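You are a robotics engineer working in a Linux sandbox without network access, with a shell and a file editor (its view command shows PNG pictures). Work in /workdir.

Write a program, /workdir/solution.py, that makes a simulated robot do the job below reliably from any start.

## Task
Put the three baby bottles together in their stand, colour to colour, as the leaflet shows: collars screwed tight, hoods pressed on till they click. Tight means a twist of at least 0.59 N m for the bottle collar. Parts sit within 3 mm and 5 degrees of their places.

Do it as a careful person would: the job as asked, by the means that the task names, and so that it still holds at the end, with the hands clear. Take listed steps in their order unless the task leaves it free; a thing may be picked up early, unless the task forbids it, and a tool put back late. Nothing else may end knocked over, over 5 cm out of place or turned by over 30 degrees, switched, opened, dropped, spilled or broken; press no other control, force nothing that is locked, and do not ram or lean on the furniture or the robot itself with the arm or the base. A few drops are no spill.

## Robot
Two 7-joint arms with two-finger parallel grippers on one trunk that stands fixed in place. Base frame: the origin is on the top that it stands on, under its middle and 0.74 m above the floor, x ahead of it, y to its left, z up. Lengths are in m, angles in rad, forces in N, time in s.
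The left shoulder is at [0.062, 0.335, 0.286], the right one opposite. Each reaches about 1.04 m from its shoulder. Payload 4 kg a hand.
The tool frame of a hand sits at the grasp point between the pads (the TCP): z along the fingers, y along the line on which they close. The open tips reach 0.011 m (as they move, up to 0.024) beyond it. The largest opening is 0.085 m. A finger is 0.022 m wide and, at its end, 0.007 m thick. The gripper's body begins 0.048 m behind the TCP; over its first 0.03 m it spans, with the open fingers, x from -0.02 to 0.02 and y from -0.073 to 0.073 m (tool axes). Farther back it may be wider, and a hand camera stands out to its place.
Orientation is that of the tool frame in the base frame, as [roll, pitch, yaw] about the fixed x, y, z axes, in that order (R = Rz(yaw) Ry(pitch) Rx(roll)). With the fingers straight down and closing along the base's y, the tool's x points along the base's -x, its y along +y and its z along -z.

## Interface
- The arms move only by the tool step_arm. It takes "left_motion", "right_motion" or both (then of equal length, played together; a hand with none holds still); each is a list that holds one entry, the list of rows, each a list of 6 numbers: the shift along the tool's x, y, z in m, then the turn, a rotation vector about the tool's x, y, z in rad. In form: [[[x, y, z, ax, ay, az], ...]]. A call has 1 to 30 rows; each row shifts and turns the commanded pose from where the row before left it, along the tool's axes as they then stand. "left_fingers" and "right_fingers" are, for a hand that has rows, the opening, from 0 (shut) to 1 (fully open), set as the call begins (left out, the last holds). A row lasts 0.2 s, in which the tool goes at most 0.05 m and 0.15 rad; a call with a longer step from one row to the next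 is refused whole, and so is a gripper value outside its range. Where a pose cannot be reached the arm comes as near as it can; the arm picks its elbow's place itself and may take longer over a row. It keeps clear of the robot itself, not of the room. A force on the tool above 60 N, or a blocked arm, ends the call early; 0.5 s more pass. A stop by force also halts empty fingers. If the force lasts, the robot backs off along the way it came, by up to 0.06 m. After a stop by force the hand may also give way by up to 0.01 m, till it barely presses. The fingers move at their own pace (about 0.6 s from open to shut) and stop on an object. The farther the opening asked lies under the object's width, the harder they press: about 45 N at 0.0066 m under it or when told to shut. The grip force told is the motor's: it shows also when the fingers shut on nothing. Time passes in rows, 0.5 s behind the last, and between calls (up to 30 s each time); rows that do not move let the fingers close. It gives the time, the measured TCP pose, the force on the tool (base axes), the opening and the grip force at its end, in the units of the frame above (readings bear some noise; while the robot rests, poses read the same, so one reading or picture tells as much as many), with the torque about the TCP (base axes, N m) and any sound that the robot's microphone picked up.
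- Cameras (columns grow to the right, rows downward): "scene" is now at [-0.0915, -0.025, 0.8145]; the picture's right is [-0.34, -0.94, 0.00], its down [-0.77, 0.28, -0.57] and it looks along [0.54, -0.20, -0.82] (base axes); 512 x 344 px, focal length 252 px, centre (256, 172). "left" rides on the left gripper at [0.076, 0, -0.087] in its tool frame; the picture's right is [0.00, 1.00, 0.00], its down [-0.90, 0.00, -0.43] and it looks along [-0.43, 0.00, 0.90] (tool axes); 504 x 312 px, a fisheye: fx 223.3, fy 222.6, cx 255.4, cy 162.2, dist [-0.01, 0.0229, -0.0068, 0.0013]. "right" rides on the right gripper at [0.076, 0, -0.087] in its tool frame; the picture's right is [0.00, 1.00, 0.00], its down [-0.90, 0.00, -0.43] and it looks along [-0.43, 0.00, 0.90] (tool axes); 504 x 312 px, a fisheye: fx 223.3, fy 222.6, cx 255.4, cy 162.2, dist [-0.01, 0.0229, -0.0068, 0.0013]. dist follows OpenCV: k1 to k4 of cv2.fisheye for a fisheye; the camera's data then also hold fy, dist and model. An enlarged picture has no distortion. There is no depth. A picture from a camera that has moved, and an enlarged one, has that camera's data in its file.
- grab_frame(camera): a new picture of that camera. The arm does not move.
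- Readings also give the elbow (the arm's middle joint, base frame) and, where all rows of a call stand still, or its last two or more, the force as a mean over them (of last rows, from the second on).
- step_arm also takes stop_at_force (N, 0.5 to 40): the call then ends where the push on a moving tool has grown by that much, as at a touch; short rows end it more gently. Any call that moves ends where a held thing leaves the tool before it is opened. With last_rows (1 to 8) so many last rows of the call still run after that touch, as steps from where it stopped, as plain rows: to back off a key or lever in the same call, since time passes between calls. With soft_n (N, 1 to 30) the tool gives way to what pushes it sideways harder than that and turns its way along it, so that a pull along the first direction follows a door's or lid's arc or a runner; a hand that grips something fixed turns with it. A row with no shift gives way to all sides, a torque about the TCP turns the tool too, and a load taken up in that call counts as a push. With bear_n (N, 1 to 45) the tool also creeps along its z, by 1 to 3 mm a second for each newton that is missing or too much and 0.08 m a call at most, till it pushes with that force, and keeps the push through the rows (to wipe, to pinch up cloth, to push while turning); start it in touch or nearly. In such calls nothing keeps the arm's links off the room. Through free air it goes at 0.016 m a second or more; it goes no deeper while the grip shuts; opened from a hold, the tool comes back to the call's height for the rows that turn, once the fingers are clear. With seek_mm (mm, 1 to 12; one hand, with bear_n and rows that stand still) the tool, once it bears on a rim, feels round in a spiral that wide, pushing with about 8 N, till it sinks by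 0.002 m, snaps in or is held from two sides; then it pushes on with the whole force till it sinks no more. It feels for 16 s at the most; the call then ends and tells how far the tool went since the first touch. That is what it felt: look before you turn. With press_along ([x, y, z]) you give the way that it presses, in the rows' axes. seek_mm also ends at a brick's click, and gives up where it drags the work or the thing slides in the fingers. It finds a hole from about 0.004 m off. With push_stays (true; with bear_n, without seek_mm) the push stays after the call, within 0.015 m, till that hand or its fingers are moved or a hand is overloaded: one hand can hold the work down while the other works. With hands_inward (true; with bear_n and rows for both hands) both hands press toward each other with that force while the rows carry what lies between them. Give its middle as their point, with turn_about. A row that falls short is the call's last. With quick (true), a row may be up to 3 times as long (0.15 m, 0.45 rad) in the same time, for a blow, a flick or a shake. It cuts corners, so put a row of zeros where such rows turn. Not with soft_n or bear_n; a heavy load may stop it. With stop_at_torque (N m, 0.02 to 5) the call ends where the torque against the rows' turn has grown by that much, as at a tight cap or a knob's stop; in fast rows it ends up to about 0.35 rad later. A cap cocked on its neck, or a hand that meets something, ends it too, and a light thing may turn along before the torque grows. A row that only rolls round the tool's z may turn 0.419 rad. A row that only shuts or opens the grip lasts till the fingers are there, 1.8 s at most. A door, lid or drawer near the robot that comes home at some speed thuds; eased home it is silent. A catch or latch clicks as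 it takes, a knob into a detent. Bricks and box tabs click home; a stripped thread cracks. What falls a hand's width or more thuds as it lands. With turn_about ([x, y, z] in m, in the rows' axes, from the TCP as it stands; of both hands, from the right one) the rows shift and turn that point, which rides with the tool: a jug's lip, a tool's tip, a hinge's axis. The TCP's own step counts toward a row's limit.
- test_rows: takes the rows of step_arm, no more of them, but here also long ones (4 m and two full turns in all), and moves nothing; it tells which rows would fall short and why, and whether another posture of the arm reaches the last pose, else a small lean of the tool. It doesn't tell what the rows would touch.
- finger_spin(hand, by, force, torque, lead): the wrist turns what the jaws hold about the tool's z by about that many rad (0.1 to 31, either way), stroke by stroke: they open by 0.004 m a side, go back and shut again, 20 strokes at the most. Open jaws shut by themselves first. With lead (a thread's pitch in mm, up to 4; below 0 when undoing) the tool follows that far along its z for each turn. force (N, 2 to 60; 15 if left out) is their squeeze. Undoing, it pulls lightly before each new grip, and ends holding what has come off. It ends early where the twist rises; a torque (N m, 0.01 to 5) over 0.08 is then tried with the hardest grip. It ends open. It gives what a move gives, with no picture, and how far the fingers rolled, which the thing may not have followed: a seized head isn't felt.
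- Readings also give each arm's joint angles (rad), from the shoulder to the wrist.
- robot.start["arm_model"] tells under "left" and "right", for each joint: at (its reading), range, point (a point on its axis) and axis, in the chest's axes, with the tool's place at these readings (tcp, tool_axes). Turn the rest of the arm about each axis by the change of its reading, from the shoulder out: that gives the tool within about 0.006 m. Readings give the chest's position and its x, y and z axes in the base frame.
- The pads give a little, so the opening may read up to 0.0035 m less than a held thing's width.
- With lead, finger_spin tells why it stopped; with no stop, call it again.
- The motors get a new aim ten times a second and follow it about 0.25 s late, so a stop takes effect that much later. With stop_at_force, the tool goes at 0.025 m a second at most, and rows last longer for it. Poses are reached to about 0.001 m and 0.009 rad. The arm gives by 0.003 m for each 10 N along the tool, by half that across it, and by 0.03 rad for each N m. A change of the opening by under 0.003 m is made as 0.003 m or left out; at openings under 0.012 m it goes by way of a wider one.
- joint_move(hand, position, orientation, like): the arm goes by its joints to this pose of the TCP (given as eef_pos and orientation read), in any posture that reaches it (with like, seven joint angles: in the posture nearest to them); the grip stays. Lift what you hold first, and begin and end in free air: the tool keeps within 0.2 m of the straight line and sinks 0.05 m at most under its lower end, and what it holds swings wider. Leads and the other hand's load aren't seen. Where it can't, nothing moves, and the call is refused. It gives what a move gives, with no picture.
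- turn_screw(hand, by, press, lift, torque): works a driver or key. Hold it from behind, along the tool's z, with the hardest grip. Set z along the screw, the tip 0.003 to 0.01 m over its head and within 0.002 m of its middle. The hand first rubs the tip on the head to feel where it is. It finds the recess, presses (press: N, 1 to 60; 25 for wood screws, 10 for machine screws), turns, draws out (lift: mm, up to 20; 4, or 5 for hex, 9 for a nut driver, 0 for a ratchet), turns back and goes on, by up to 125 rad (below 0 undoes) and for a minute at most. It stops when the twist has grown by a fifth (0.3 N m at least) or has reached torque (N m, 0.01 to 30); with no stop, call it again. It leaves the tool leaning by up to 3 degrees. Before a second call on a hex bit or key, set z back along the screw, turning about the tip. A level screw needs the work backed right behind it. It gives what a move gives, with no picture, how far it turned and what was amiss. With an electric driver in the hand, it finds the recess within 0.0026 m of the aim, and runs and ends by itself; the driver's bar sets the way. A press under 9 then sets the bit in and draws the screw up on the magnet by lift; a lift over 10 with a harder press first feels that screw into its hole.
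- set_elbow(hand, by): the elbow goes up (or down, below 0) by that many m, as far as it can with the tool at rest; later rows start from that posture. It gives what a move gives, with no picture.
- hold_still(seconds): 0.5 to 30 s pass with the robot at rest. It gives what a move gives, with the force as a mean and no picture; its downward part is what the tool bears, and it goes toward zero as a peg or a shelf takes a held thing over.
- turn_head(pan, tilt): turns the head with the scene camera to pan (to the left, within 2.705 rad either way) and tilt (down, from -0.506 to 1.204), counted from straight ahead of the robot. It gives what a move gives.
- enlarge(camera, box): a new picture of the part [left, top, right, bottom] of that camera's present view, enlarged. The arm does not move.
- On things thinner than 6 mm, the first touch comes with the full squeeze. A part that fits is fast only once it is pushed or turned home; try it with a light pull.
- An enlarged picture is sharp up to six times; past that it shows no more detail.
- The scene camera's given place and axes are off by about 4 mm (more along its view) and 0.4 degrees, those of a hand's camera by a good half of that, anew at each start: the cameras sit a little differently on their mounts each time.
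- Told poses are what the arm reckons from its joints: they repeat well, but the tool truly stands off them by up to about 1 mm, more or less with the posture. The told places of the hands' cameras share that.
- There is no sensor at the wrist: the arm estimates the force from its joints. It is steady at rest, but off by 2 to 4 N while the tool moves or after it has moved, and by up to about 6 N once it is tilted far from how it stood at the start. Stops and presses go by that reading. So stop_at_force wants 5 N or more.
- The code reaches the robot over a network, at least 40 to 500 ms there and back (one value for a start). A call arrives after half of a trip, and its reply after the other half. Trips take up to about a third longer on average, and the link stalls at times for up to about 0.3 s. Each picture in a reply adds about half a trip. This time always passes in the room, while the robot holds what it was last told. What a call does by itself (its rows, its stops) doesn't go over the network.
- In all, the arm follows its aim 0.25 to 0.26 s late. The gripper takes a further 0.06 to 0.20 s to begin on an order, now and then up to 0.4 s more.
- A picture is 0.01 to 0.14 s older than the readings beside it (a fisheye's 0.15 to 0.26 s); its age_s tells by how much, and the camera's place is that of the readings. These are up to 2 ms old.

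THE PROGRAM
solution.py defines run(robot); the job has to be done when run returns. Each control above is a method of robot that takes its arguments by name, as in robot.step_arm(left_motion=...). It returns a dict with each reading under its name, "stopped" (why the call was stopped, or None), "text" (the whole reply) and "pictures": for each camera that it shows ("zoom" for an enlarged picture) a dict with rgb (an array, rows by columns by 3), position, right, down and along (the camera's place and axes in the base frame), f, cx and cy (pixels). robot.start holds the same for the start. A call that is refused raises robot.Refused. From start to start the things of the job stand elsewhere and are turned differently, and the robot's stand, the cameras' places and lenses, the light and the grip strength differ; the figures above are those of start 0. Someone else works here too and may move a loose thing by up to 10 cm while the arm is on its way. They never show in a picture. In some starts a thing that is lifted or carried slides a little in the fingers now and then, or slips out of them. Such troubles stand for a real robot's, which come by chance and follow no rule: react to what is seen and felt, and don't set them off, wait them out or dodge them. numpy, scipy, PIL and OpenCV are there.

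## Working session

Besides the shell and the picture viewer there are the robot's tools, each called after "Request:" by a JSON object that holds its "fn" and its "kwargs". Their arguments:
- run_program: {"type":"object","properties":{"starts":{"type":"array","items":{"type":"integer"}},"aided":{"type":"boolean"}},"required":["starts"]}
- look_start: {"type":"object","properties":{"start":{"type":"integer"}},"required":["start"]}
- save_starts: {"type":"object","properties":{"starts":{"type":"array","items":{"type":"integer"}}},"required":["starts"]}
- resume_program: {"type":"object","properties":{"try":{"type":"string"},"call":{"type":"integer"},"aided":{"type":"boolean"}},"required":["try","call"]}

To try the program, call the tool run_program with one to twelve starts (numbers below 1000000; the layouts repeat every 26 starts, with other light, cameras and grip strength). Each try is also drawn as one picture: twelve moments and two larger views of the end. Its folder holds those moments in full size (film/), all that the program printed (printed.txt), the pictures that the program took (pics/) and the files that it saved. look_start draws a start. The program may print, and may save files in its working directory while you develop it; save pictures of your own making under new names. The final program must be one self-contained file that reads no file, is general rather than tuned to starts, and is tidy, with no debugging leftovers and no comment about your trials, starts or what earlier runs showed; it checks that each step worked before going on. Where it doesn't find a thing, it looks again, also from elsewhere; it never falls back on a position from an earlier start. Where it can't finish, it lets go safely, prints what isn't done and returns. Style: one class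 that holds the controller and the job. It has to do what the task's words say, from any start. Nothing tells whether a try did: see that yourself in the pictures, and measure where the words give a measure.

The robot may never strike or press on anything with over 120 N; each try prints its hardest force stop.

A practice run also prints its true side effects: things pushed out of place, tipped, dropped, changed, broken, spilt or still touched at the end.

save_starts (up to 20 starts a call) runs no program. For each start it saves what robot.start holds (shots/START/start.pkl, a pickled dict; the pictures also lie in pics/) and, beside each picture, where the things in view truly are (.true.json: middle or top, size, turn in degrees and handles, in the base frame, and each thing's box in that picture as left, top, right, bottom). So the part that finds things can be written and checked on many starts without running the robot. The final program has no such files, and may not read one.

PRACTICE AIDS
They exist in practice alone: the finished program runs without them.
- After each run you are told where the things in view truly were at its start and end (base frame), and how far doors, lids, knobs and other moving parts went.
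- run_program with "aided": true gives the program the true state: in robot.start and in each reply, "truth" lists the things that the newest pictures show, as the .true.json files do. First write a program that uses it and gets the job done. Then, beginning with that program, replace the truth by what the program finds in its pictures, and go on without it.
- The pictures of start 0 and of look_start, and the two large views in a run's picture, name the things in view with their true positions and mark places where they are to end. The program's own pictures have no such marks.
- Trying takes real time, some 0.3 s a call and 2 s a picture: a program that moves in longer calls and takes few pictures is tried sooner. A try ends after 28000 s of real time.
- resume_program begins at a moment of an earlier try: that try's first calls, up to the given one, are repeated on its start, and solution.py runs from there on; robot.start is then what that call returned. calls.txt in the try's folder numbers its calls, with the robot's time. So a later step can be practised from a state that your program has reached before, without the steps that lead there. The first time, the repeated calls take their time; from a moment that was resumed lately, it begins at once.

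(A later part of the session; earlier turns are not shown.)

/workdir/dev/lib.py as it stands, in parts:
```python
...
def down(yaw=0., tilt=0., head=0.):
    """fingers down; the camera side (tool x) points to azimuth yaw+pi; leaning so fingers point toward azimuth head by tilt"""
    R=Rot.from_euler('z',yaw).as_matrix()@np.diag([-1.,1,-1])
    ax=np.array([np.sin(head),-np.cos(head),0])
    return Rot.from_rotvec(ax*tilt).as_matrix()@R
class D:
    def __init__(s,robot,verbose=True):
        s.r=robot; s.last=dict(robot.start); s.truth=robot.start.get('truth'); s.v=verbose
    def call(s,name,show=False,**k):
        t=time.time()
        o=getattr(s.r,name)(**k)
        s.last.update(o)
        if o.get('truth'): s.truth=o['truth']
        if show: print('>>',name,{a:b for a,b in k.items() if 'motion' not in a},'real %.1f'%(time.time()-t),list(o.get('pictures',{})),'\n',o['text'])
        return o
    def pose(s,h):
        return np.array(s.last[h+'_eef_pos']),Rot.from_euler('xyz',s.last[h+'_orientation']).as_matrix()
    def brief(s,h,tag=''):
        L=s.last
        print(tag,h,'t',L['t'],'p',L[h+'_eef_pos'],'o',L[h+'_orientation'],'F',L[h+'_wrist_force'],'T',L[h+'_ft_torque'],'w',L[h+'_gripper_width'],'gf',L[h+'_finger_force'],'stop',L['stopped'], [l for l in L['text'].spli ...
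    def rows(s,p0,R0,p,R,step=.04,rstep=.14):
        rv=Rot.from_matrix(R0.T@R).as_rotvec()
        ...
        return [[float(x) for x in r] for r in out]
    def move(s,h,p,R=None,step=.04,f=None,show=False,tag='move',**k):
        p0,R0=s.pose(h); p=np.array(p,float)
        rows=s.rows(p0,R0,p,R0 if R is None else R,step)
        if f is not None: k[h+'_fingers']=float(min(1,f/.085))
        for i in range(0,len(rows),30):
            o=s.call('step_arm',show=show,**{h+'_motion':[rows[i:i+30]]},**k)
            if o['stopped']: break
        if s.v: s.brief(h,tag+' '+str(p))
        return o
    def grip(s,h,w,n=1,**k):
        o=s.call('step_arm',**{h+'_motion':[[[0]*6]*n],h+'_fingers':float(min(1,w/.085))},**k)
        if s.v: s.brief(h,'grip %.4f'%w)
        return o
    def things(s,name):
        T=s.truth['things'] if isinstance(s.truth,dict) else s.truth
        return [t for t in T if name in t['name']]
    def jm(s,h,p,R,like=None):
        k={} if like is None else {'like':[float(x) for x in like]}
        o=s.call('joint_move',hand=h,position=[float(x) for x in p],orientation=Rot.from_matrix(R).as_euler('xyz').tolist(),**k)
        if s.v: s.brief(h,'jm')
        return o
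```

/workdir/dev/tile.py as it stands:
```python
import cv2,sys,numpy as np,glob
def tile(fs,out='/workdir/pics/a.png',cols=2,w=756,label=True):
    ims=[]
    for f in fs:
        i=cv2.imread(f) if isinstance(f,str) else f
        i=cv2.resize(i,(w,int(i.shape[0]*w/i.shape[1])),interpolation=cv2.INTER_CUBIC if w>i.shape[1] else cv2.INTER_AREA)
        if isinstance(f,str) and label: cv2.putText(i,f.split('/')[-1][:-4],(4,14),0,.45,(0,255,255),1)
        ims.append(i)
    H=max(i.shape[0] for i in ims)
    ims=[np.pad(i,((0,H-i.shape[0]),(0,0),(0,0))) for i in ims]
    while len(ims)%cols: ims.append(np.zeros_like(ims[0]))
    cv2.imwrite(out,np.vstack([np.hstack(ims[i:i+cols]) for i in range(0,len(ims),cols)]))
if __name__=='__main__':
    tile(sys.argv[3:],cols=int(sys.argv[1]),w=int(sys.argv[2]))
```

View /workdir/pics/a.png

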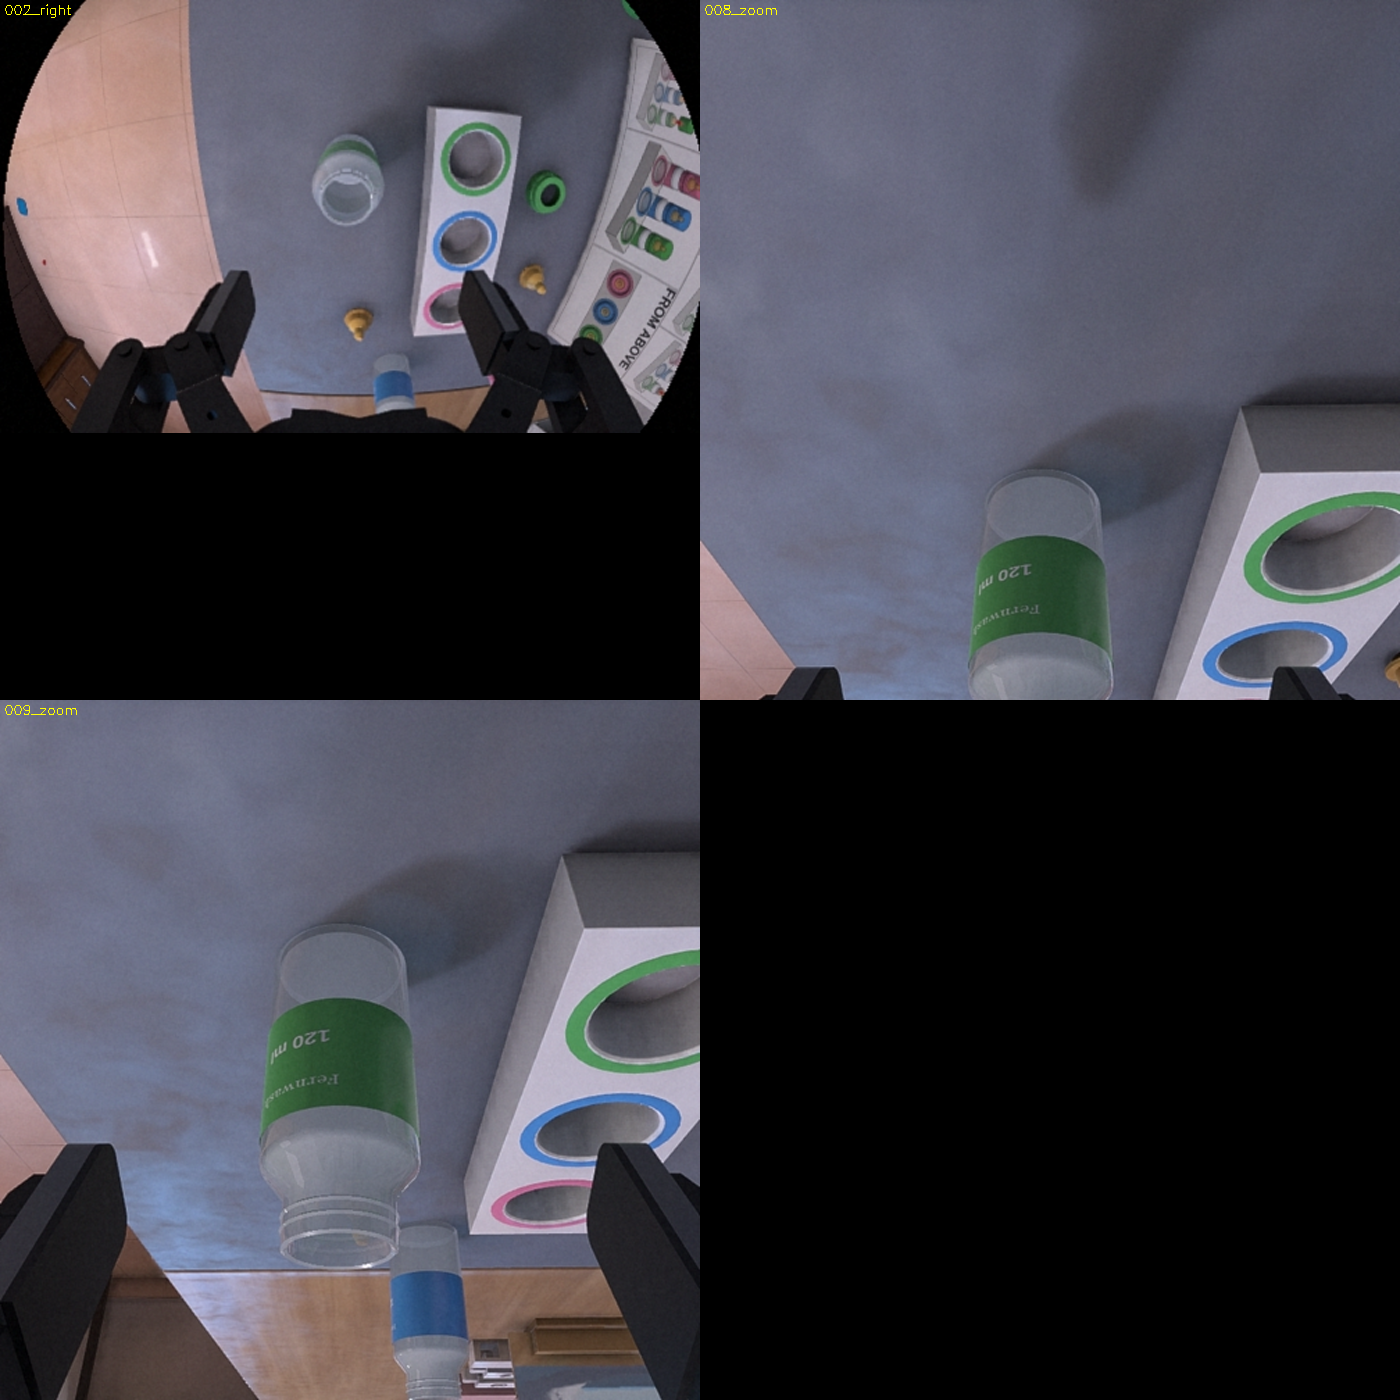

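```bash
cd /workdir; cat >> dev/lib.py <<'E'
    def near(s,xy,r=.04,cam='scene'):
        s.call('grab_frame',camera=cam)
        for t in s.things(''):
            if np.hypot(t['centre'][0]-xy[0],t['centre'][1]-xy[1])<r or 'stand' in t['name']: print('    ',t['name'],t['centre'],t['yaw'],t['tilt'],t['foot_top_z'])
    def zoom(s,p,half=.06):
        c=s.last.get('scene') or s.r.start['pictures']['scene']
        v=np.array(p)-c['position'];z=v@c['along'];u=c['cx']+c['f']*(v@c['right'])/z;w=c['cy']+c['f']*(v@c['down'])/z;k=c['f']*half/z
        return s.call('enlarge',camera='scene',box=[int(u-1.5*k),int(w-k),int(u+1.5*k),int(w+k)])
E
cat > solution.py <<'E'
import sys; sys.path.insert(0,'/workdir/dev')
from lib import *
def run(robot):
    d=D(robot); h='right'
    d.move('left',[.35,.3,.4])
    B=[.473,-.244]; H=[.464,-.131]
    R=down(0)
    d.move(h,B+[.2],R); d.move(h,B+[.075],R,f=.07); d.move(h,B+[.075],R)
    d.grip(h,.046); d.move(h,B+[.16],R); d.call('grab_frame',camera=h)
    d.move(h,H+[.13],R);d.move(h,H+[.12],R)
    d.near(H)
    d.move(h,H+[.07],R,step=.005,stop_at_force=6)
    d.near(H)
    d.grip(h,.07); d.move(h,H+[.2],R); d.near(H,cam=h)
    T=[.28,-.138]
    d.move(h,T+[.2],R); d.move(h,T+[.1],R); d.move(h,T+[.1],R); d.call('enlarge',camera=h,box=[200,110,310,210])
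    d.move(h,T+[.04],R,f=.05); d.move(h,T+[.04],R)
    d.grip(h,.0); d.move(h,T+[.2],R); d.call('enlarge',camera=h,box=[190,150,320,290]); d.near(T)
    d.move(h,H+[.2],R); d.move(h,H+[.16],R); d.near(H)
    d.move(h,H+[.13],R,step=.005,stop_at_force=5); d.near(H);d.call('enlarge',camera=h,box=[190,150,320,290])
    d.grip(h,.04); d.move(h,H+[.2],R); d.near(H,cam=h);d.call('enlarge',camera=h,box=[200,120,310,220])
    C=[.499,-.031]
    R=down(1.57)
    d.move(h,C+[.2],R); d.move(h,C+[.1],R);d.move(h,C+[.1],R);d.call('enlarge',camera=h,box=[200,110,310,210])
    d.move(h,C+[.024],R,f=.06); d.move(h,C+[.024],R)
    d.grip(h,.042); d.move(h,C+[.22],R); d.call('enlarge',camera=h,box=[190,150,320,290]); d.near(C)
    R=down(0)
    d.move(h,H+[.22],R); d.move(h,H+[.18],R);d.move(h,H+[.15],R,step=.01); d.near(H)
    d.move(h,H+[.11],R,step=.005,stop_at_force=6); d.near(H);d.call('enlarge',camera=h,box=[190,150,320,290])
    d.zoom(H+[.08])
E
cat > dev/pr.sh <<'E'
#!/bin/bash
d=$(ls -dt /workdir/runs/*/ | head -1); echo $d; sed -e "s/\"right joints allow[^\"]*\"//; s/\"left joints allow[^\"]*\"//" $d/printed.txt | cut -c1-${1:-330}
E
chmod +x dev/pr.sh
```

```text
(no output)
```

Request:
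{"fn": "run_program", "kwargs": {"starts": [8], "aided": true}}

```text
start 8: the program ran to its end; ended at 50 s after 53 calls; force stops 0; side effects: fb bottle green is still touched; picture: runs/005_start8/film.png
truly, at the start (base frame, m): bottle stand middle [0.544, -0.131, 0.017], turned -180.0 degrees; baby bottle middle [0.754, -0.026, 0.055], turned 44.0 degrees; bottle teat middle [0.28, -0.138, 0.021], turned -137.0 degrees; baby bottle middle [0.757, -0.188, 0.055], turned 26.0 degrees; bottle teat middle [0.664, -0.234, 0.021], turned -78.0 degrees; baby bottle middle [0.473, -0.244, 0.055], turned -42.0 degrees; bottle teat middle [0.608, -0.02, 0.021], turned 81.0 degrees; bottle collar middle [0.186, -0.22, 0.009], turned -47.0 degrees; bottle hood middle [0.264, -0.225, 0.022], turned 168.0 degrees; bottle collar middle [0.192, -0.135, 0.009], turned -129.0 degrees; bottle hood middle [0.115, -0.115, 0.022], turned 9.0 degrees; bottle collar middle [0.499, -0.031, 0.009], turned 115.0 degrees; bottle hood middle [0.251, 0.086, 0.022], turned -86.0 degrees; bottle leaflet middle [0.517, 0.161, 0.133], turned -4.0 degrees
truly, at the end (base frame, m): bottle stand middle [0.544, -0.131, 0.017], turned -180.0 degrees; baby bottle middle [0.754, -0.026, 0.055], turned 44.0 degrees; bottle teat middle [0.463, -0.131, 0.13], turned -137.0 degrees; bottle teat middle [0.664, -0.234, 0.021], turned -78.0 degrees; baby bottle middle [0.463, -0.131, 0.061], turned -42.0 degrees; bottle teat middle [0.608, -0.02, 0.021], turned 81.0 degrees; bottle collar middle [0.186, -0.22, 0.009], turned -47.0 degrees; bottle hood middle [0.264, -0.225, 0.022], turned 168.0 degrees; bottle collar middle [0.192, -0.135, 0.009], turned -129.0 degrees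; bottle hood middle [0.115, -0.115, 0.022], turned 9.0 degrees; bottle collar middle [0.499, -0.031, 0.009], turned 115.0 degrees; bottle hood middle [0.251, 0.086, 0.022], turned -86.0 degrees; bottle leaflet middle [0.517, 0.161, 0.133], turned -4.0 degrees
s the arm can: row 1 (row 1: joint 6, 7 at its end (1 is at the shoulder); short by 0.028 m and 0.035 rad)', "right joints allow a turn about the tool's z of: [6.109, 0.0]"]
grip 0.0420 right t 40.1 p [0.4922, -0.0398, 0.1527] o [-3.136, -0.002, -1.698] F [0.3, -1.4, 0.7] T [0.25, 0.11, 0.15] w 0.0421 gf 0.0 stop None ["right joints allow a turn about the tool's z of: [6.109, 0.0]"]
move [ 0.499 -0.031  0.22 ] right t 40.9 p [0.4913, -0.0392, 0.1567] o [-3.137, -0.002, -1.69] F [0.9, -1.9, -0.1] T [0.38, 0.14, 0.08] w 0.0421 gf 0.1 stop None ['right hand out of reach, approached as far as the arm can: row 1 (row 1: joint 6, 7 at its end (1 is at the shoulder); short by 0.03 m and 0.052 rad)', "right joints allow a turn about the tool's z of: [6.109, 0.0]"]
     bottle stand [0.544, -0.131, 0.017] -180.0 0 [0.0, 0.034]
     bottle collar [0.499, -0.031, 0.009] 115.0 0 [0.0, 0.017]
move [ 0.464 -0.131  0.22 ] right t 44.0 p [0.4633, -0.1312, 0.2202] o [3.138, 0.004, 3.137] F [0.4, -1.4, 0.2] T [0.29, 0.13, 0.07] w 0.0421 gf 0.1 stop None ["right joints allow a turn about the tool's z of: [5.585, -1.396]"]
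move [ 0.464 -0.131  0.18 ] right t 45.1 p [0.4642, -0.1309, 0.179] o [-3.136, -0.003, -3.135] F [-1.1, 2.0, -0.2] T [-0.24, -0.21, 0.1] w 0.0421 gf 0.1 stop None ["right joints allow a turn about the tool's z of: [6.283, -1.396]"]
move [ 0.464 -0.131  0.15 ] right t 46.3 p [0.4634, -0.1304, 0.1502] o [3.14, 0.0, 3.138] F [2.1, 0.1, -0.2] T [0.12, 0.34, 0.06] w 0.0421 gf 0.0 stop None ["right joints allow a turn about the tool's z of: [6.283, -1.396]"]
     bottle stand [0.544, -0.131, 0.017] -180.0 0 [0.0, 0.034]
     bottle teat [0.463, -0.131, 0.13] -137.0 0 [0.109, 0.15]
     baby bottle [0.463, -0.131, 0.061] -42.0 0 [0.006, 0.115]
move [ 0.464 -0.131  0.11 ] right t 49.2 p [0.4648, -0.1325, 0.1141] o [3.14, 0.0, 3.14] F [-0.1, 0.5, 1.2] T [-0.03, 0.1, 0.19] w 0.0425 gf 1.0 stop stopped in row 9 (right hand): the force on the tool changed by as much as was asked; the commanded pose now lies on the row's line, as far along as the tool got ["right joints allow a turn about the tool's z of: [6.283, -1.396]", "stopped in row 9 (right hand): the force on the tool changed by as much as was asked; the commanded pose now lies on the row's line, as far along as the tool got"]
     bottle stand [0.544, -0.131, 0.017] -180.0 0 [0.0, 0.034]
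     bottle teat [0.463, -0.131, 0.13] -137.0 0 [0.109, 0.15]
     baby bottle [0.463, -0.131, 0.061] -42.0 0 [0.006, 0.115]
```

```bash
cd /workdir; dev/pr.sh | grep -v '^move.*\(0.2 *\]\)' ; d=$(ls -dt runs/*/ | head -1); python3 dev/tile.py 3 500 $d/pics/*zoom.png; tail -3 $d/calls.txt
```

```text
/workdir/runs/005_start8/
move [0.35 0.3  0.4 ] left t 2.5 p [0.3511, 0.3, 0.4] o [-3.14, 0.0, 3.141] F [0.2, -0.7, -0.7] T [0.23, -0.08, -0.12] w 0.0853 gf 0.0 stop None []
move [ 0.473 -0.244  0.075] right t 5.7 p [0.4728, -0.2438, 0.0746] o [3.139, 0.001, 3.136] F [1.2, -1.1, 0.9] T [0.3, 0.19, 0.14] w 0.0706 gf 0.1 stop None []
move [ 0.473 -0.244  0.075] right t 6.5 p [0.4738, -0.2446, 0.0761] o [3.14, 0.002, -3.138] F [3.3, -0.3, 1.1] T [0.04, 0.48, 0.11] w 0.0706 gf 0.1 stop None []
grip 0.0460 right t 7.7 p [0.4738, -0.2446, 0.076] o [3.14, 0.002, -3.138] F [3.2, -0.4, 1.1] T [0.08, 0.49, 0.13] w 0.0497 gf 18.2 stop None []
move [ 0.473 -0.244  0.16 ] right t 9.1 p [0.4729, -0.2443, 0.1597] o [3.14, 0.002, 3.136] F [0.8, -1.7, -0.4] T [0.27, 0.17, 0.04] w 0.0497 gf 17.8 stop None []
move [ 0.464 -0.131  0.13 ] right t 10.5 p [0.4632, -0.13, 0.13] o [-3.138, -0.002, -3.14] F [2.2, -1.0, -0.6] T [0.21, 0.43, 0.13] w 0.0497 gf 18.1 stop None []
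     bottle stand [0.544, -0.131, 0.017] -180.0 0 [0.0, 0.034]
     baby bottle [0.463, -0.13, 0.099] -42.0 0 [0.044, 0.153]
move [ 0.464 -0.131  0.07 ] right t 13.1 p [0.4643, -0.1321, 0.1049] o [3.138, -0.002, -3.14] F [-0.9, -0.6, 0.7] T [0.0, -0.04, 0.16] w 0.0497 gf 18.4 stop stopped in row 5 (right hand): the force on the tool changed by as much as was asked; the commanded pose now lies on the row's line, as far along as the tool got [, "stopped
     bottle stand [0.544, -0.131, 0.017] -180.0 0 [0.0, 0.034]
     baby bottle [0.463, -0.131, 0.083] -42.0 0 [0.029, 0.138]
grip 0.0700 right t 14.2 p [0.4643, -0.1321, 0.1048] o [3.138, -0.002, -3.14] F [-0.2, 0.3, 0.1] T [-0.01, -0.02, 0.15] w 0.0698 gf 0.1 stop None []
     bottle stand [0.544, -0.131, 0.017] -180.0 0 [0.0, 0.034]
     baby bottle [0.463, -0.131, 0.061] -42.0 0 [0.006, 0.115]
move [ 0.28  -0.138  0.1  ] right t 18.7 p [0.2801, -0.1373, 0.0994] o [-3.14, 0.0, -3.142] F [0.9, -1.2, -1.4] T [0.28, 0.07, 0.13] w 0.0698 gf 0.0 stop None []
move [ 0.28  -0.138  0.1  ] right t 19.6 p [0.2805, -0.1389, 0.1008] o [3.141, 0.003, -3.141] F [0.3, 0.1, -0.5] T [-0.02, -0.03, 0.08] w 0.0698 gf 0.1 stop None []
move [ 0.28  -0.138  0.04 ] right t 20.8 p [0.2791, -0.1377, 0.0393] o [-3.14, 0.001, -3.141] F [1.6, -0.6, 2.3] T [0.08, 0.24, 0.15] w 0.05 gf 0.1 stop None []
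move [ 0.28  -0.138  0.04 ] right t 21.7 p [0.2799, -0.1382, 0.0399] o [3.138, -0.005, -3.141] F [0.8, -2.1, 1.2] T [0.33, 0.22, 0.09] w 0.05 gf 0.1 stop None []
grip 0.0000 right t 22.9 p [0.2808, -0.1376, 0.0407] o [3.138, -0.005, -3.141] F [2.6, -1.9, 1.4] T [0.3, 0.46, 0.11] w 0.0223 gf 48.2 stop None []
     bottle stand [0.544, -0.131, 0.017] -180.0 0 [0.0, 0.034]
     bottle teat [0.279, -0.137, 0.18] -137.0 0 [0.159, 0.2]
move [ 0.464 -0.131  0.16 ] right t 27.4 p [0.4633, -0.131, 0.1603] o [3.14, 0.005, 3.14] F [1.9, -0.4, 0.1] T [0.18, 0.28, 0.05] w 0.0223 gf 47.7 stop None []
     bottle stand [0.544, -0.131, 0.017] -180.0 0 [0.0, 0.034]
     bottle teat [0.464, -0.13, 0.14] -137.0 1 [0.119, 0.161]
     baby bottle [0.463, -0.131, 0.061] -42.0 0 [0.006, 0.115]
move [ 0.464 -0.131  0.13 ] right t 29.0 p [0.4635, -0.1319, 0.1497] o [3.141, 0.004, 3.14] F [0.1, -1.5, 0.8] T [0.31, 0.07, 0.12] w 0.0223 gf 47.2 stop stopped in row 4 (right hand): the force on the tool changed by as much as was asked; the commanded pose now lies on the row's line, as far along as the tool got [, "stopped in
     bottle stand [0.544, -0.131, 0.017] -180.0 0 [0.0, 0.034]
     bottle teat [0.464, -0.131, 0.13] -137.0 0 [0.109, 0.15]
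     baby bottle [0.463, -0.131, 0.061] -42.0 0 [0.006, 0.115]
grip 0.0400 right t 30.5 p [0.4636, -0.1319, 0.1496] o [3.141, 0.004, 3.14] F [0.3, -1.5, 0.3] T [0.27, 0.11, 0.13] w 0.04 gf 0.0 stop None []
     bottle stand [0.544, -0.131, 0.017] -180.0 0 [0.0, 0.034]
     bottle teat [0.463, -0.131, 0.13] -137.0 0 [0.109, 0.15]
     baby bottle [0.463, -0.131, 0.061] -42.0 0 [0.006, 0.115]
move [ 0.499 -0.031  0.1  ] right t 35.9 p [0.4938, -0.0414, 0.1874] o [-3.136, -0.002, -1.723] F [0.6, -0.8, 0.0] T [0.21, 0.09, 0.11] w 0.04 gf 0.0 stop None ['right hand out of reach, approached as far as the arm can: row 1 (row 1: joint 6, 7 at its end (1 is at the shoulder); short by 0.022 m and 0.035 rad)', ]
move [ 0.499 -0.031  0.1  ] right t 36.7 p [0.4926, -0.0394, 0.1777] o [-3.136, -0.001, -1.707] F [0.3, -2.9, 1.2] T [0.5, 0.16, 0.03] w 0.04 gf 0.1 stop None ['right hand out of reach, approached as far as the arm can: row 1 (row 1: joint 6, 7 at its end (1 is at the shoulder); short by 0.02 m and 0.035 rad)', ]
move [ 0.499 -0.031  0.024] right t 38.1 p [0.4919, -0.039, 0.1585] o [-3.136, -0.002, -1.698] F [1.0, -0.9, 0.1] T [0.09, 0.13, 0.04] w 0.0601 gf 0.0 stop None ['right hand out of reach, approached as far as the arm can: row 1 (row 1: joint 6, 7 at its end (1 is at the shoulder); short by 0.019 m and 0.017 rad)', ]
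move [ 0.499 -0.031  0.024] right t 38.9 p [0.4923, -0.0398, 0.1529] o [-3.136, -0.002, -1.698] F [0.3, -1.4, 0.7] T [0.25, 0.09, 0.15] w 0.0601 gf 0.2 stop None ['right hand out of reach, approached as far as the arm can: row 1 (row 1: joint 6, 7 at its end (1 is at the shoulder); short by 0.028 m and 0.035 rad)', ]
grip 0.0420 right t 40.1 p [0.4922, -0.0398, 0.1527] o [-3.136, -0.002, -1.698] F [0.3, -1.4, 0.7] T [0.25, 0.11, 0.15] w 0.0421 gf 0.0 stop None []
move [ 0.499 -0.031  0.22 ] right t 40.9 p [0.4913, -0.0392, 0.1567] o [-3.137, -0.002, -1.69] F [0.9, -1.9, -0.1] T [0.38, 0.14, 0.08] w 0.0421 gf 0.1 stop None ['right hand out of reach, approached as far as the arm can: row 1 (row 1: joint 6, 7 at its end (1 is at the shoulder); short by 0.03 m and 0.052 rad)', ]
     bottle stand [0.544, -0.131, 0.017] -180.0 0 [0.0, 0.034]
     bottle collar [0.499, -0.031, 0.009] 115.0 0 [0.0, 0.017]
     bottle stand [0.544, -0.131, 0.017] -180.0 0 [0.0, 0.034]
     bottle teat [0.463, -0.131, 0.13] -137.0 0 [0.109, 0.15]
     baby bottle [0.463, -0.131, 0.061] -42.0 0 [0.006, 0.115]
move [ 0.464 -0.131  0.11 ] right t 49.2 p [0.4648, -0.1325, 0.1141] o [3.14, 0.0, 3.14] F [-0.1, 0.5, 1.2] T [-0.03, 0.1, 0.19] w 0.0425 gf 1.0 stop stopped in row 9 (right hand): the force on the tool changed by as much as was asked; the commanded pose now lies on the row's line, as far along as the tool got [, "stopped in row
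     bottle stand [0.544, -0.131, 0.017] -180.0 0 [0.0, 0.034]
     bottle teat [0.463, -0.131, 0.13] -137.0 0 [0.109, 0.15]
     baby bottle [0.463, -0.131, 0.061] -42.0 0 [0.006, 0.115]
51 49.3 s grab_frame
52 49.5 s enlarge
53 49.6 s enlarge
```

View /workdir/pics/a.png

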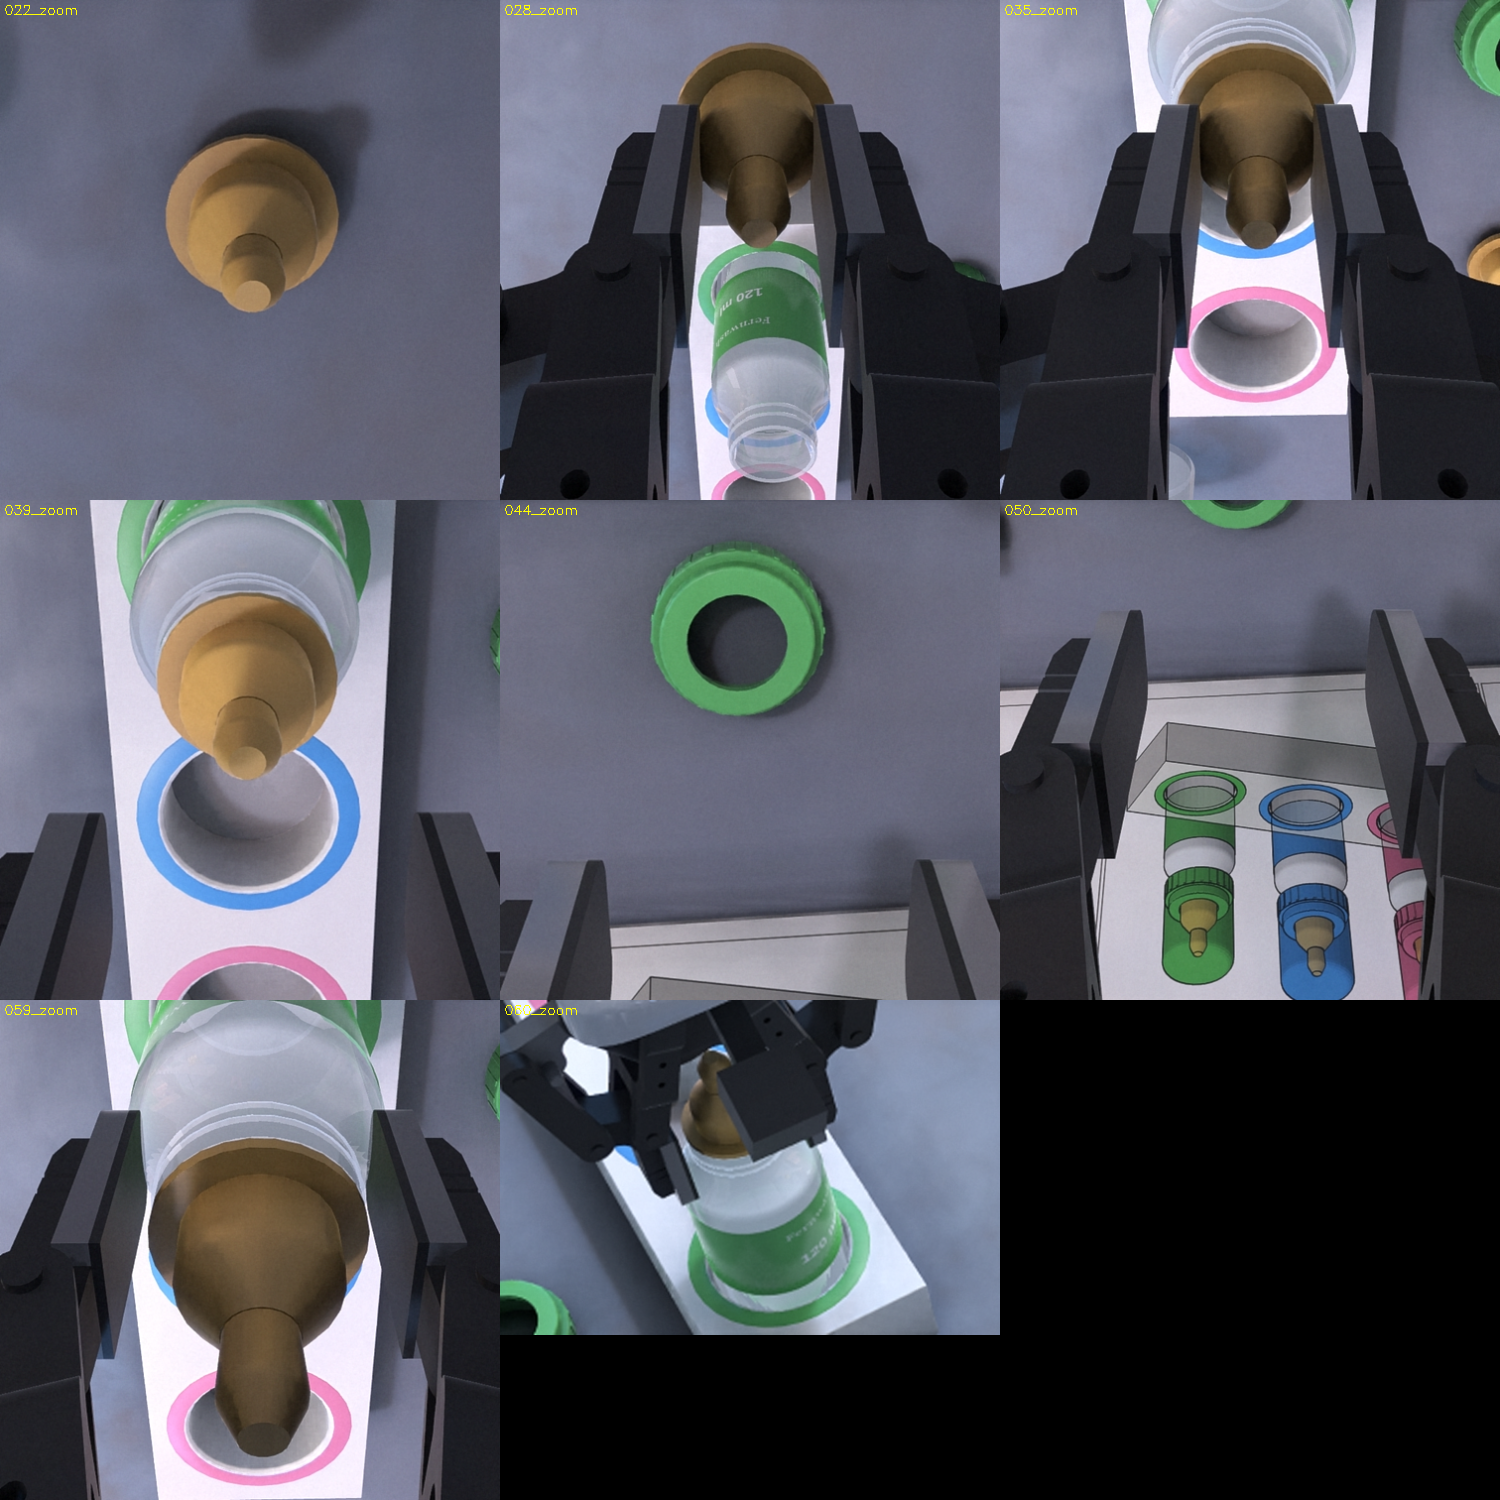

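```bash
cd /workdir; sed -n 30,38p runs/005_start8/calls.txt | tr '\n' ';'; python3 - <<'E'
s=open('dev/lib.py').read()
s=s.replace("s.v=verbose\n","s.v=verbose; s.cmd={}\n")
s=s.replace("""        p0,R0=s.pose(h); p=np.array(p,float)
        rows=s.rows(p0,R0,p,R0 if R is None else R,step)
""","""        p0,R0=s.cmd.get(h) or s.pose(h); p=np.array(p,float); R=R0 if R is None else R
        rows=s.rows(p0,R0,p,R,step)+[[0]*6]*hold
""").replace("tag='move',**k","tag='move',hold=0,q=False,**k")
s=s.replace("""        if s.v: s.brief(h,tag+' '+str(p))
""","""        s.cmd[h]=(p,R)
        if o['stopped'] or 'out of reach' in o['text'] or 'bear_n' in k or 'soft_n' in k: s.cmd[h]=None
        if s.v and not (q and s.cmd[h]): s.brief(h,tag+' '+str(p))
""")
s=s.replace("""'stop',L['stopped'], [l for l in L['text'].split('\\n') if not l.startswith(('t:','left_','right_','chest','head'))])""","""[l[:170] for l in L['text'].split('\\n') if not l.startswith(('t:','left_','right_','chest','head')) and 'joints allow' not in l] or '')""")
s=s.replace("if s.v: s.brief(h,'jm')","s.cmd[h]=(np.array(p,float),R)\n        if s.v: s.brief(h,'jm')")
s=s.replace("or 'stand' in t['name']:","or ('stand' in t['name'] and st):").replace("r=.04,cam='scene'","r=.04,cam='scene',st=False")
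s=s.replace("c=s.last.get('scene') or s.r.start['pictures']['scene']","c=s.call('grab_frame',camera='scene')['pictures']['scene']")
open('dev/lib.py','w').write(s)
E
cat > solution.py <<'E'
import sys; sys.path.insert(0,'/workdir/dev')
from lib import *
def run(robot):
    d=D(robot); h='right'
    d.call('hold_still',seconds=.5)
    H=[.4635,-.131]
    C=[.499,-.031]
    R=down(-1.57)
    d.move(h,H+[.22],down(0),q=1)
    d.move(h,C+[.2],R,q=1); d.move(h,C+[.1],R,f=.06,hold=3);d.call('enlarge',camera=h,box=[200,110,310,210])
    d.move(h,C+[.024],R,hold=3)
    d.grip(h,.042); d.move(h,C+[.22],R,q=1); d.call('enlarge',camera=h,box=[190,150,320,290]); d.near(C,cam=h)
    R=down(0)
    d.move(h,H+[.22],R,q=1); d.move(h,H+[.18],R,hold=3);d.move(h,H+[.15],R,step=.01,hold=3); d.near(H,cam=h)
    d.move(h,H+[.11],R,step=.005,stop_at_force=6); d.near(H,cam=h);d.call('enlarge',camera=h,box=[190,150,320,290])
    d.zoom(H+[.08])
    for i in range(3):
        d.call('finger_spin',hand=h,by=3.,force=15,torque=.7,lead=3.); d.brief(h,'spin'); d.near(H,cam=h,st=True)
    d.zoom(H+[.08])
E
```

```text
30 29.1 s grab_frame;31 29.2 s enlarge;32 30.5 s step_arm;33 31.5 s step_arm;34 31.6 s grab_frame;35 31.8 s enlarge;36 35.1 s step_arm;37 35.9 s step_arm;38 36.7 s step_arm;
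```

Request:
{"fn": "resume_program", "kwargs": {"try": "005_start8", "call": 35, "aided": true}}

```text
start 8: the program ran to its end; ended at 97 s after 27 calls; force stops 0; side effects: none; picture: runs/006_start8/film.png
truly, at the start (base frame, m): bottle stand middle [0.544, -0.131, 0.017], turned -180.0 degrees; baby bottle middle [0.754, -0.026, 0.055], turned 44.0 degrees; bottle teat middle [0.28, -0.138, 0.021], turned -137.0 degrees; baby bottle middle [0.757, -0.188, 0.055], turned 26.0 degrees; bottle teat middle [0.664, -0.234, 0.021], turned -78.0 degrees; baby bottle middle [0.473, -0.244, 0.055], turned -42.0 degrees; bottle teat middle [0.608, -0.02, 0.021], turned 81.0 degrees; bottle collar middle [0.186, -0.22, 0.009], turned -47.0 degrees; bottle hood middle [0.264, -0.225, 0.022], turned 168.0 degrees; bottle collar middle [0.192, -0.135, 0.009], turned -129.0 degrees; bottle hood middle [0.115, -0.115, 0.022], turned 9.0 degrees; bottle collar middle [0.499, -0.031, 0.009], turned 115.0 degrees; bottle hood middle [0.251, 0.086, 0.022], turned -86.0 degrees; bottle leaflet middle [0.517, 0.161, 0.133], turned -4.0 degrees
truly, at the end (base frame, m): bottle stand middle [0.545, -0.131, 0.017], turned -180.0 degrees; baby bottle middle [0.754, -0.026, 0.055], turned 44.0 degrees; bottle teat middle [0.462, -0.132, 0.13], turned -76.0 degrees; baby bottle middle [0.757, -0.188, 0.055], turned 26.0 degrees; bottle teat middle [0.664, -0.234, 0.021], turned -78.0 degrees; baby bottle middle [0.462, -0.131, 0.061], turned 23.0 degrees; bottle teat middle [0.608, -0.02, 0.021], turned 81.0 degrees; bottle collar middle [0.186, -0.22, 0.009], turned -47.0 degrees; bottle hood middle [0.264, -0.225, 0.022], turned 168.0 degrees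; bottle collar middle [0.192, -0.135, 0.009], turned -129.0 degrees; bottle hood middle [0.115, -0.115, 0.022], turned 9.0 degrees; bottle collar middle [0.462, -0.131, 0.117], turned 53.0 degrees; bottle hood middle [0.251, 0.086, 0.022], turned -86.0 degrees; bottle leaflet middle [0.517, 0.161, 0.133], turned -4.0 degrees
 -0.8] T [0.18, 0.16, 0.02] w 0.0601 gf 0.0 
grip 0.0420 right t 41.3 p [0.4991, -0.0312, 0.0241] o [3.141, 0.005, 1.578] F [0.1, -0.4, 1.9] T [0.11, 0.22, 0.0] w 0.0468 gf 27.6 
     bottle collar [0.499, -0.03, 0.203] 116.0 0 [0.195, 0.212]
move [ 0.4635 -0.131   0.18  ] right t 49.4 p [0.4638, -0.131, 0.1798] o [-3.138, 0.0, -3.137] F [-0.3, 0.4, 0.6] T [0.09, -0.07, 0.19] w 0.0468 gf 27.7 
move [ 0.4635 -0.131   0.15  ] right t 51.2 p [0.4639, -0.1309, 0.1499] o [-3.138, 0.0, -3.137] F [0.8, 0.0, 0.1] T [0.05, 0.13, 0.14] w 0.0468 gf 28.0 
     bottle teat [0.463, -0.131, 0.13] -137.0 0 [0.109, 0.15]
     baby bottle [0.463, -0.131, 0.061] -42.0 0 [0.006, 0.115]
     bottle collar [0.464, -0.13, 0.134] -154.0 0 [0.126, 0.143]
move [ 0.4635 -0.131   0.11  ] right t 52.7 p [0.4643, -0.1309, 0.1399] o [-3.138, 0.0, -3.135] F [1.7, -1.4, 0.2] T [0.37, 0.33, 0.08] w 0.0468 gf 26.8 ["stopped in row 4 (right hand): the force on the tool changed by as much as was asked; the commanded pose now lies on the row's line, as far along as the tool got"]
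     bottle teat [0.463, -0.131, 0.13] -137.0 0 [0.109, 0.15]
     baby bottle [0.463, -0.131, 0.061] -42.0 0 [0.006, 0.115]
     bottle collar [0.465, -0.13, 0.124] -153.0 8 [0.112, 0.137]
spin right t 62.3 p [0.4636, -0.1312, 0.1387] o [3.14, 0.0, 0.145] F [0.1, -1.2, -0.1] T [0.38, 0.05, 0.05] w 0.0695 gf 0.1 ['fingers rolled: 3.002', 'strokes: 2']
     bottle stand [0.544, -0.131, 0.017] -180.0 0 [0.0, 0.034]
     bottle teat [0.463, -0.131, 0.13] -140.0 0 [0.109, 0.15]
     baby bottle [0.463, -0.131, 0.061] -41.0 0 [0.006, 0.115]
     bottle collar [0.463, -0.131, 0.117] 36.0 0 [0.109, 0.126]
spin right t 71.7 p [0.4614, -0.1314, 0.1386] o [-3.14, -0.002, -2.856] F [1.9, -0.1, -0.6] T [0.08, 0.32, 0.13] w 0.0684 gf 0.0 ['fingers rolled: 3.002', 'strokes: 2']
     bottle stand [0.545, -0.131, 0.017] -180.0 0 [0.0, 0.034]
     bottle teat [0.463, -0.13, 0.13] 70.0 0 [0.109, 0.15]
     baby bottle [0.463, -0.13, 0.061] 169.0 0 [0.006, 0.115]
     bottle collar [0.463, -0.13, 0.117] -136.0 0 [0.109, 0.126]
spin right t 96.9 p [0.4611, -0.1313, 0.1415] o [3.138, 0.003, -2.721] F [1.2, -1.3, -0.4] T [0.2, 0.27, 0.13] w 0.0688 gf 0.1 ['fingers rolled: 3.002', 'strokes: 3']
     bottle stand [0.545, -0.131, 0.017] -180.0 0 [0.0, 0.034]
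     bottle teat [0.462, -0.132, 0.13] -76.0 0 [0.109, 0.15]
     baby bottle [0.462, -0.131, 0.061] 23.0 0 [0.006, 0.115]
     bottle collar [0.462, -0.131, 0.117] 53.0 0 [0.108, 0.125]
```

```bash
cd /workdir; grep -n spin runs/006_start8/calls.txt | tr '\n' ';'
cat >> dev/lib.py <<'E'
    def yaws(s,xy,cam='scene'):
        s.call('grab_frame',camera=cam)
        print('     ',[(t['name'].split()[-1],t['centre'],t['yaw'],t['tilt']) for t in s.things('') if np.hypot(t['centre'][0]-xy[0],t['centre'][1]-xy[1])<.04 or 'stand' in t['name']])
    def step(s,h,rows,tag='step',f=None,**k):
        if f is not None: k[h+'_fingers']=float(min(1,f/.085))
        o=s.call('step_arm',**{h+'_motion':[[[float(x) for x in r] for r in rows]]},**k); s.cmd[h]=None
        if s.v: s.brief(h,tag)
        return o
E
cat > solution.py <<'E'
import sys; sys.path.insert(0,'/workdir/dev')
from lib import *
def run(robot):
    d=D(robot); h='right'
    d.call('hold_still',seconds=.5)
    H=[.463,-.131]
    d.move(h,H+[.13],down(-1.5),f=.06,hold=3)
    d.grip(h,0); d.yaws(H,h)
    d.step(h,[[0]*6]*5,bear_n=40); d.yaws(H,h)
    for i in range(6):
        d.step(h,[[0,0,0,0,0,.04]]*5,bear_n=40); d.yaws(H,h)
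    d.grip(h,.06); d.yaws(H,h)
E
```

```text
55:55 62.3 s finger_spin;57:57 71.7 s finger_spin;59:59 96.9 s finger_spin;
```

Request:
{"fn": "resume_program", "kwargs": {"try": "006_start8", "call": 56, "aided": true}}

```text
start 8: the program ran to its end; ended at 83 s after 20 calls; force stops 0; side effects: none; picture: runs/007_start8/film.png
truly, at the start (base frame, m): bottle stand middle [0.544, -0.131, 0.017], turned -180.0 degrees; baby bottle middle [0.754, -0.026, 0.055], turned 44.0 degrees; bottle teat middle [0.28, -0.138, 0.021], turned -137.0 degrees; baby bottle middle [0.757, -0.188, 0.055], turned 26.0 degrees; bottle teat middle [0.664, -0.234, 0.021], turned -78.0 degrees; baby bottle middle [0.473, -0.244, 0.055], turned -42.0 degrees; bottle teat middle [0.608, -0.02, 0.021], turned 81.0 degrees; bottle collar middle [0.186, -0.22, 0.009], turned -47.0 degrees; bottle hood middle [0.264, -0.225, 0.022], turned 168.0 degrees; bottle collar middle [0.192, -0.135, 0.009], turned -129.0 degrees; bottle hood middle [0.115, -0.115, 0.022], turned 9.0 degrees; bottle collar middle [0.499, -0.031, 0.009], turned 115.0 degrees; bottle hood middle [0.251, 0.086, 0.022], turned -86.0 degrees; bottle leaflet middle [0.517, 0.161, 0.133], turned -4.0 degrees
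truly, at the end (base frame, m): bottle stand middle [0.545, -0.131, 0.017], turned -180.0 degrees; baby bottle middle [0.754, -0.026, 0.055], turned 44.0 degrees; bottle teat middle [0.463, -0.132, 0.13], turned -139.0 degrees; baby bottle middle [0.757, -0.188, 0.055], turned 26.0 degrees; bottle teat middle [0.664, -0.234, 0.021], turned -78.0 degrees; baby bottle middle [0.463, -0.132, 0.061], turned -43.0 degrees; bottle teat middle [0.608, -0.02, 0.021], turned 81.0 degrees; bottle collar middle [0.186, -0.22, 0.009], turned -47.0 degrees; bottle hood middle [0.264, -0.225, 0.022], turned 168.0 degrees; bottle collar middle [0.192, -0.135, 0.009], turned -129.0 degrees; bottle hood middle [0.115, -0.115, 0.022], turned 9.0 degrees; bottle collar middle [0.463, -0.132, 0.117], turned -33.0 degrees; bottle hood middle [0.251, 0.086, 0.022], turned -86.0 degrees; bottle leaflet middle [0.517, 0.161, 0.133], turned -4.0 degrees
 [3.137, 0.002, 1.647] F [-7.4, -5.5, 40.9] T [-0.03, 0.82, 0.12] w 0.0468 gf 47.6 
      [('stand', [0.544, -0.131, 0.017], -180.0, 0), ('teat', [0.464, -0.131, 0.129], -138.0, 1), ('bottle', [0.464, -0.131, 0.06], -41.0, 1), ('collar', [0.464, -0.131, 0.117], 36.0, 1)]
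step right t 72.1 p [0.4641, -0.1301, 0.1293] o [3.138, 0.002, 1.443] F [-7.3, -6.8, 40.3] T [0.28, 0.71, 0.1] w 0.0464 gf 47.2 
      [('stand', [0.544, -0.131, 0.017], -180.0, 0), ('teat', [0.464, -0.131, 0.129], -138.0, 1), ('bottle', [0.464, -0.131, 0.06], -41.0, 1), ('collar', [0.464, -0.131, 0.117], 24.0, 1)]
step right t 73.9 p [0.4643, -0.1302, 0.1292] o [3.136, 0.0, 1.246] F [-9.1, -3.6, 40.1] T [-0.29, 0.39, 0.13] w 0.0464 gf 46.9 
      [('stand', [0.544, -0.131, 0.017], -180.0, 0), ('teat', [0.464, -0.131, 0.129], -138.0, 1), ('bottle', [0.464, -0.131, 0.06], -41.0, 1), ('collar', [0.464, -0.131, 0.117], 13.0, 1)]
step right t 75.6 p [0.4647, -0.13, 0.129] o [3.137, -0.002, 1.049] F [-8.4, -5.4, 42.2] T [0.08, 0.67, 0.2] w 0.0464 gf 47.4 
      [('stand', [0.544, -0.131, 0.017], -180.0, 0), ('teat', [0.465, -0.131, 0.129], -139.0, 1), ('bottle', [0.464, -0.131, 0.06], -42.0, 1), ('collar', [0.465, -0.13, 0.117], 2.0, 1)]
step right t 77.4 p [0.4651, -0.1298, 0.1288] o [3.133, -0.007, 0.847] F [-9.8, -5.0, 41.2] T [-0.16, 0.21, 0.14] w 0.0464 gf 46.6 
      [('stand', [0.544, -0.131, 0.017], -180.0, 0), ('teat', [0.465, -0.131, 0.129], -139.0, 1), ('bottle', [0.464, -0.131, 0.06], -42.0, 1), ('collar', [0.465, -0.13, 0.117], -10.0, 1)]
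step right t 79.1 p [0.4655, -0.1303, 0.1285] o [3.135, -0.007, 0.646] F [-8.8, -5.8, 40.2] T [0.03, 0.17, 0.07] w 0.0464 gf 46.8 
      [('stand', [0.544, -0.131, 0.017], -180.0, 0), ('teat', [0.465, -0.131, 0.13], -139.0, 1), ('bottle', [0.464, -0.131, 0.061], -42.0, 1), ('collar', [0.465, -0.13, 0.117], -22.0, 1)]
step right t 81.0 p [0.4658, -0.1304, 0.1283] o [3.135, -0.009, 0.447] F [-8.3, -7.7, 40.0] T [0.2, 0.38, 0.21] w 0.0464 gf 46.7 
      [('stand', [0.545, -0.131, 0.017], -180.0, 0), ('teat', [0.465, -0.131, 0.13], -140.0, 1), ('bottle', [0.464, -0.131, 0.061], -43.0, 1), ('collar', [0.465, -0.13, 0.117], -33.0, 1)]
grip 0.0600 right t 83.1 p [0.4656, -0.1303, 0.1288] o [3.133, -0.007, 0.447] F [1.5, -0.9, 0.1] T [0.23, 0.15, 0.12] w 0.0605 gf 0.0 
      [('stand', [0.545, -0.131, 0.017], -180.0, 0), ('teat', [0.463, -0.132, 0.13], -139.0, 0), ('bottle', [0.463, -0.132, 0.061], -43.0, 0), ('collar', [0.463, -0.132, 0.117], -33.0, 0)]
```

```bash
cd /workdir; dev/pr.sh | head -12
```

```text
/workdir/runs/007_start8/
move [ 0.463 -0.131  0.13 ] right t 66.9 p [0.4638, -0.1312, 0.13] o [3.136, 0.002, 1.637] F [1.3, -0.7, 0.5] T [0.2, 0.26, 0.09] w 0.0608 gf 0.1 
grip 0.0000 right t 68.7 p [0.4639, -0.1312, 0.1303] o [3.137, 0.002, 1.646] F [1.6, -0.5, 0.5] T [0.16, 0.31, 0.12] w 0.0468 gf 47.1 
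      [('stand', [0.544, -0.131, 0.017], -180.0, 0), ('teat', [0.465, -0.132, 0.13], -138.0, 1), ('bottle', [0.464, -0.132, 0.061], -41.0, 1), ('collar', [0.465, -0.131, 0.118], 37.0, 1)]
step right t 70.4 p [0.4639, -0.1302, 0.1296] o [3.137, 0.002, 1.647] F [-7.4, -5.5, 40.9] T [-0.03, 0.82, 0.12] w 0.0468 gf 47.6 
      [('stand', [0.544, -0.131, 0.017], -180.0, 0), ('teat', [0.464, -0.131, 0.129], -138.0, 1), ('bottle', [0.464, -0.131, 0.06], -41.0, 1), ('collar', [0.464, -0.131, 0.117], 36.0, 1)]
step right t 72.1 p [0.4641, -0.1301, 0.1293] o [3.138, 0.002, 1.443] F [-7.3, -6.8, 40.3] T [0.28, 0.71, 0.1] w 0.0464 gf 47.2 
      [('stand', [0.544, -0.131, 0.017], -180.0, 0), ('teat', [0.464, -0.131, 0.129], -138.0, 1), ('bottle', [0.464, -0.131, 0.06], -41.0, 1), ('collar', [0.464, -0.131, 0.117], 24.0, 1)]
step right t 73.9 p [0.4643, -0.1302, 0.1292] o [3.136, 0.0, 1.246] F [-9.1, -3.6, 40.1] T [-0.29, 0.39, 0.13] w 0.0464 gf 46.9 
      [('stand', [0.544, -0.131, 0.017], -180.0, 0), ('teat', [0.464, -0.131, 0.129], -138.0, 1), ('bottle', [0.464, -0.131, 0.06], -41.0, 1), ('collar', [0.464, -0.131, 0.117], 13.0, 1)]
step right t 75.6 p [0.4647, -0.13, 0.129] o [3.137, -0.002, 1.049] F [-8.4, -5.4, 42.2] T [0.08, 0.67, 0.2] w 0.0464 gf 47.4 
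      [('stand', [0.544, -0.131, 0.017], -180.0, 0), ('teat', [0.465, -0.131, 0.129], -139.0, 1), ('bottle', [0.464, -0.131, 0.06], -42.0, 1), ('collar', [0.465, -0.13, 0.117], 2.0, 1)]
```

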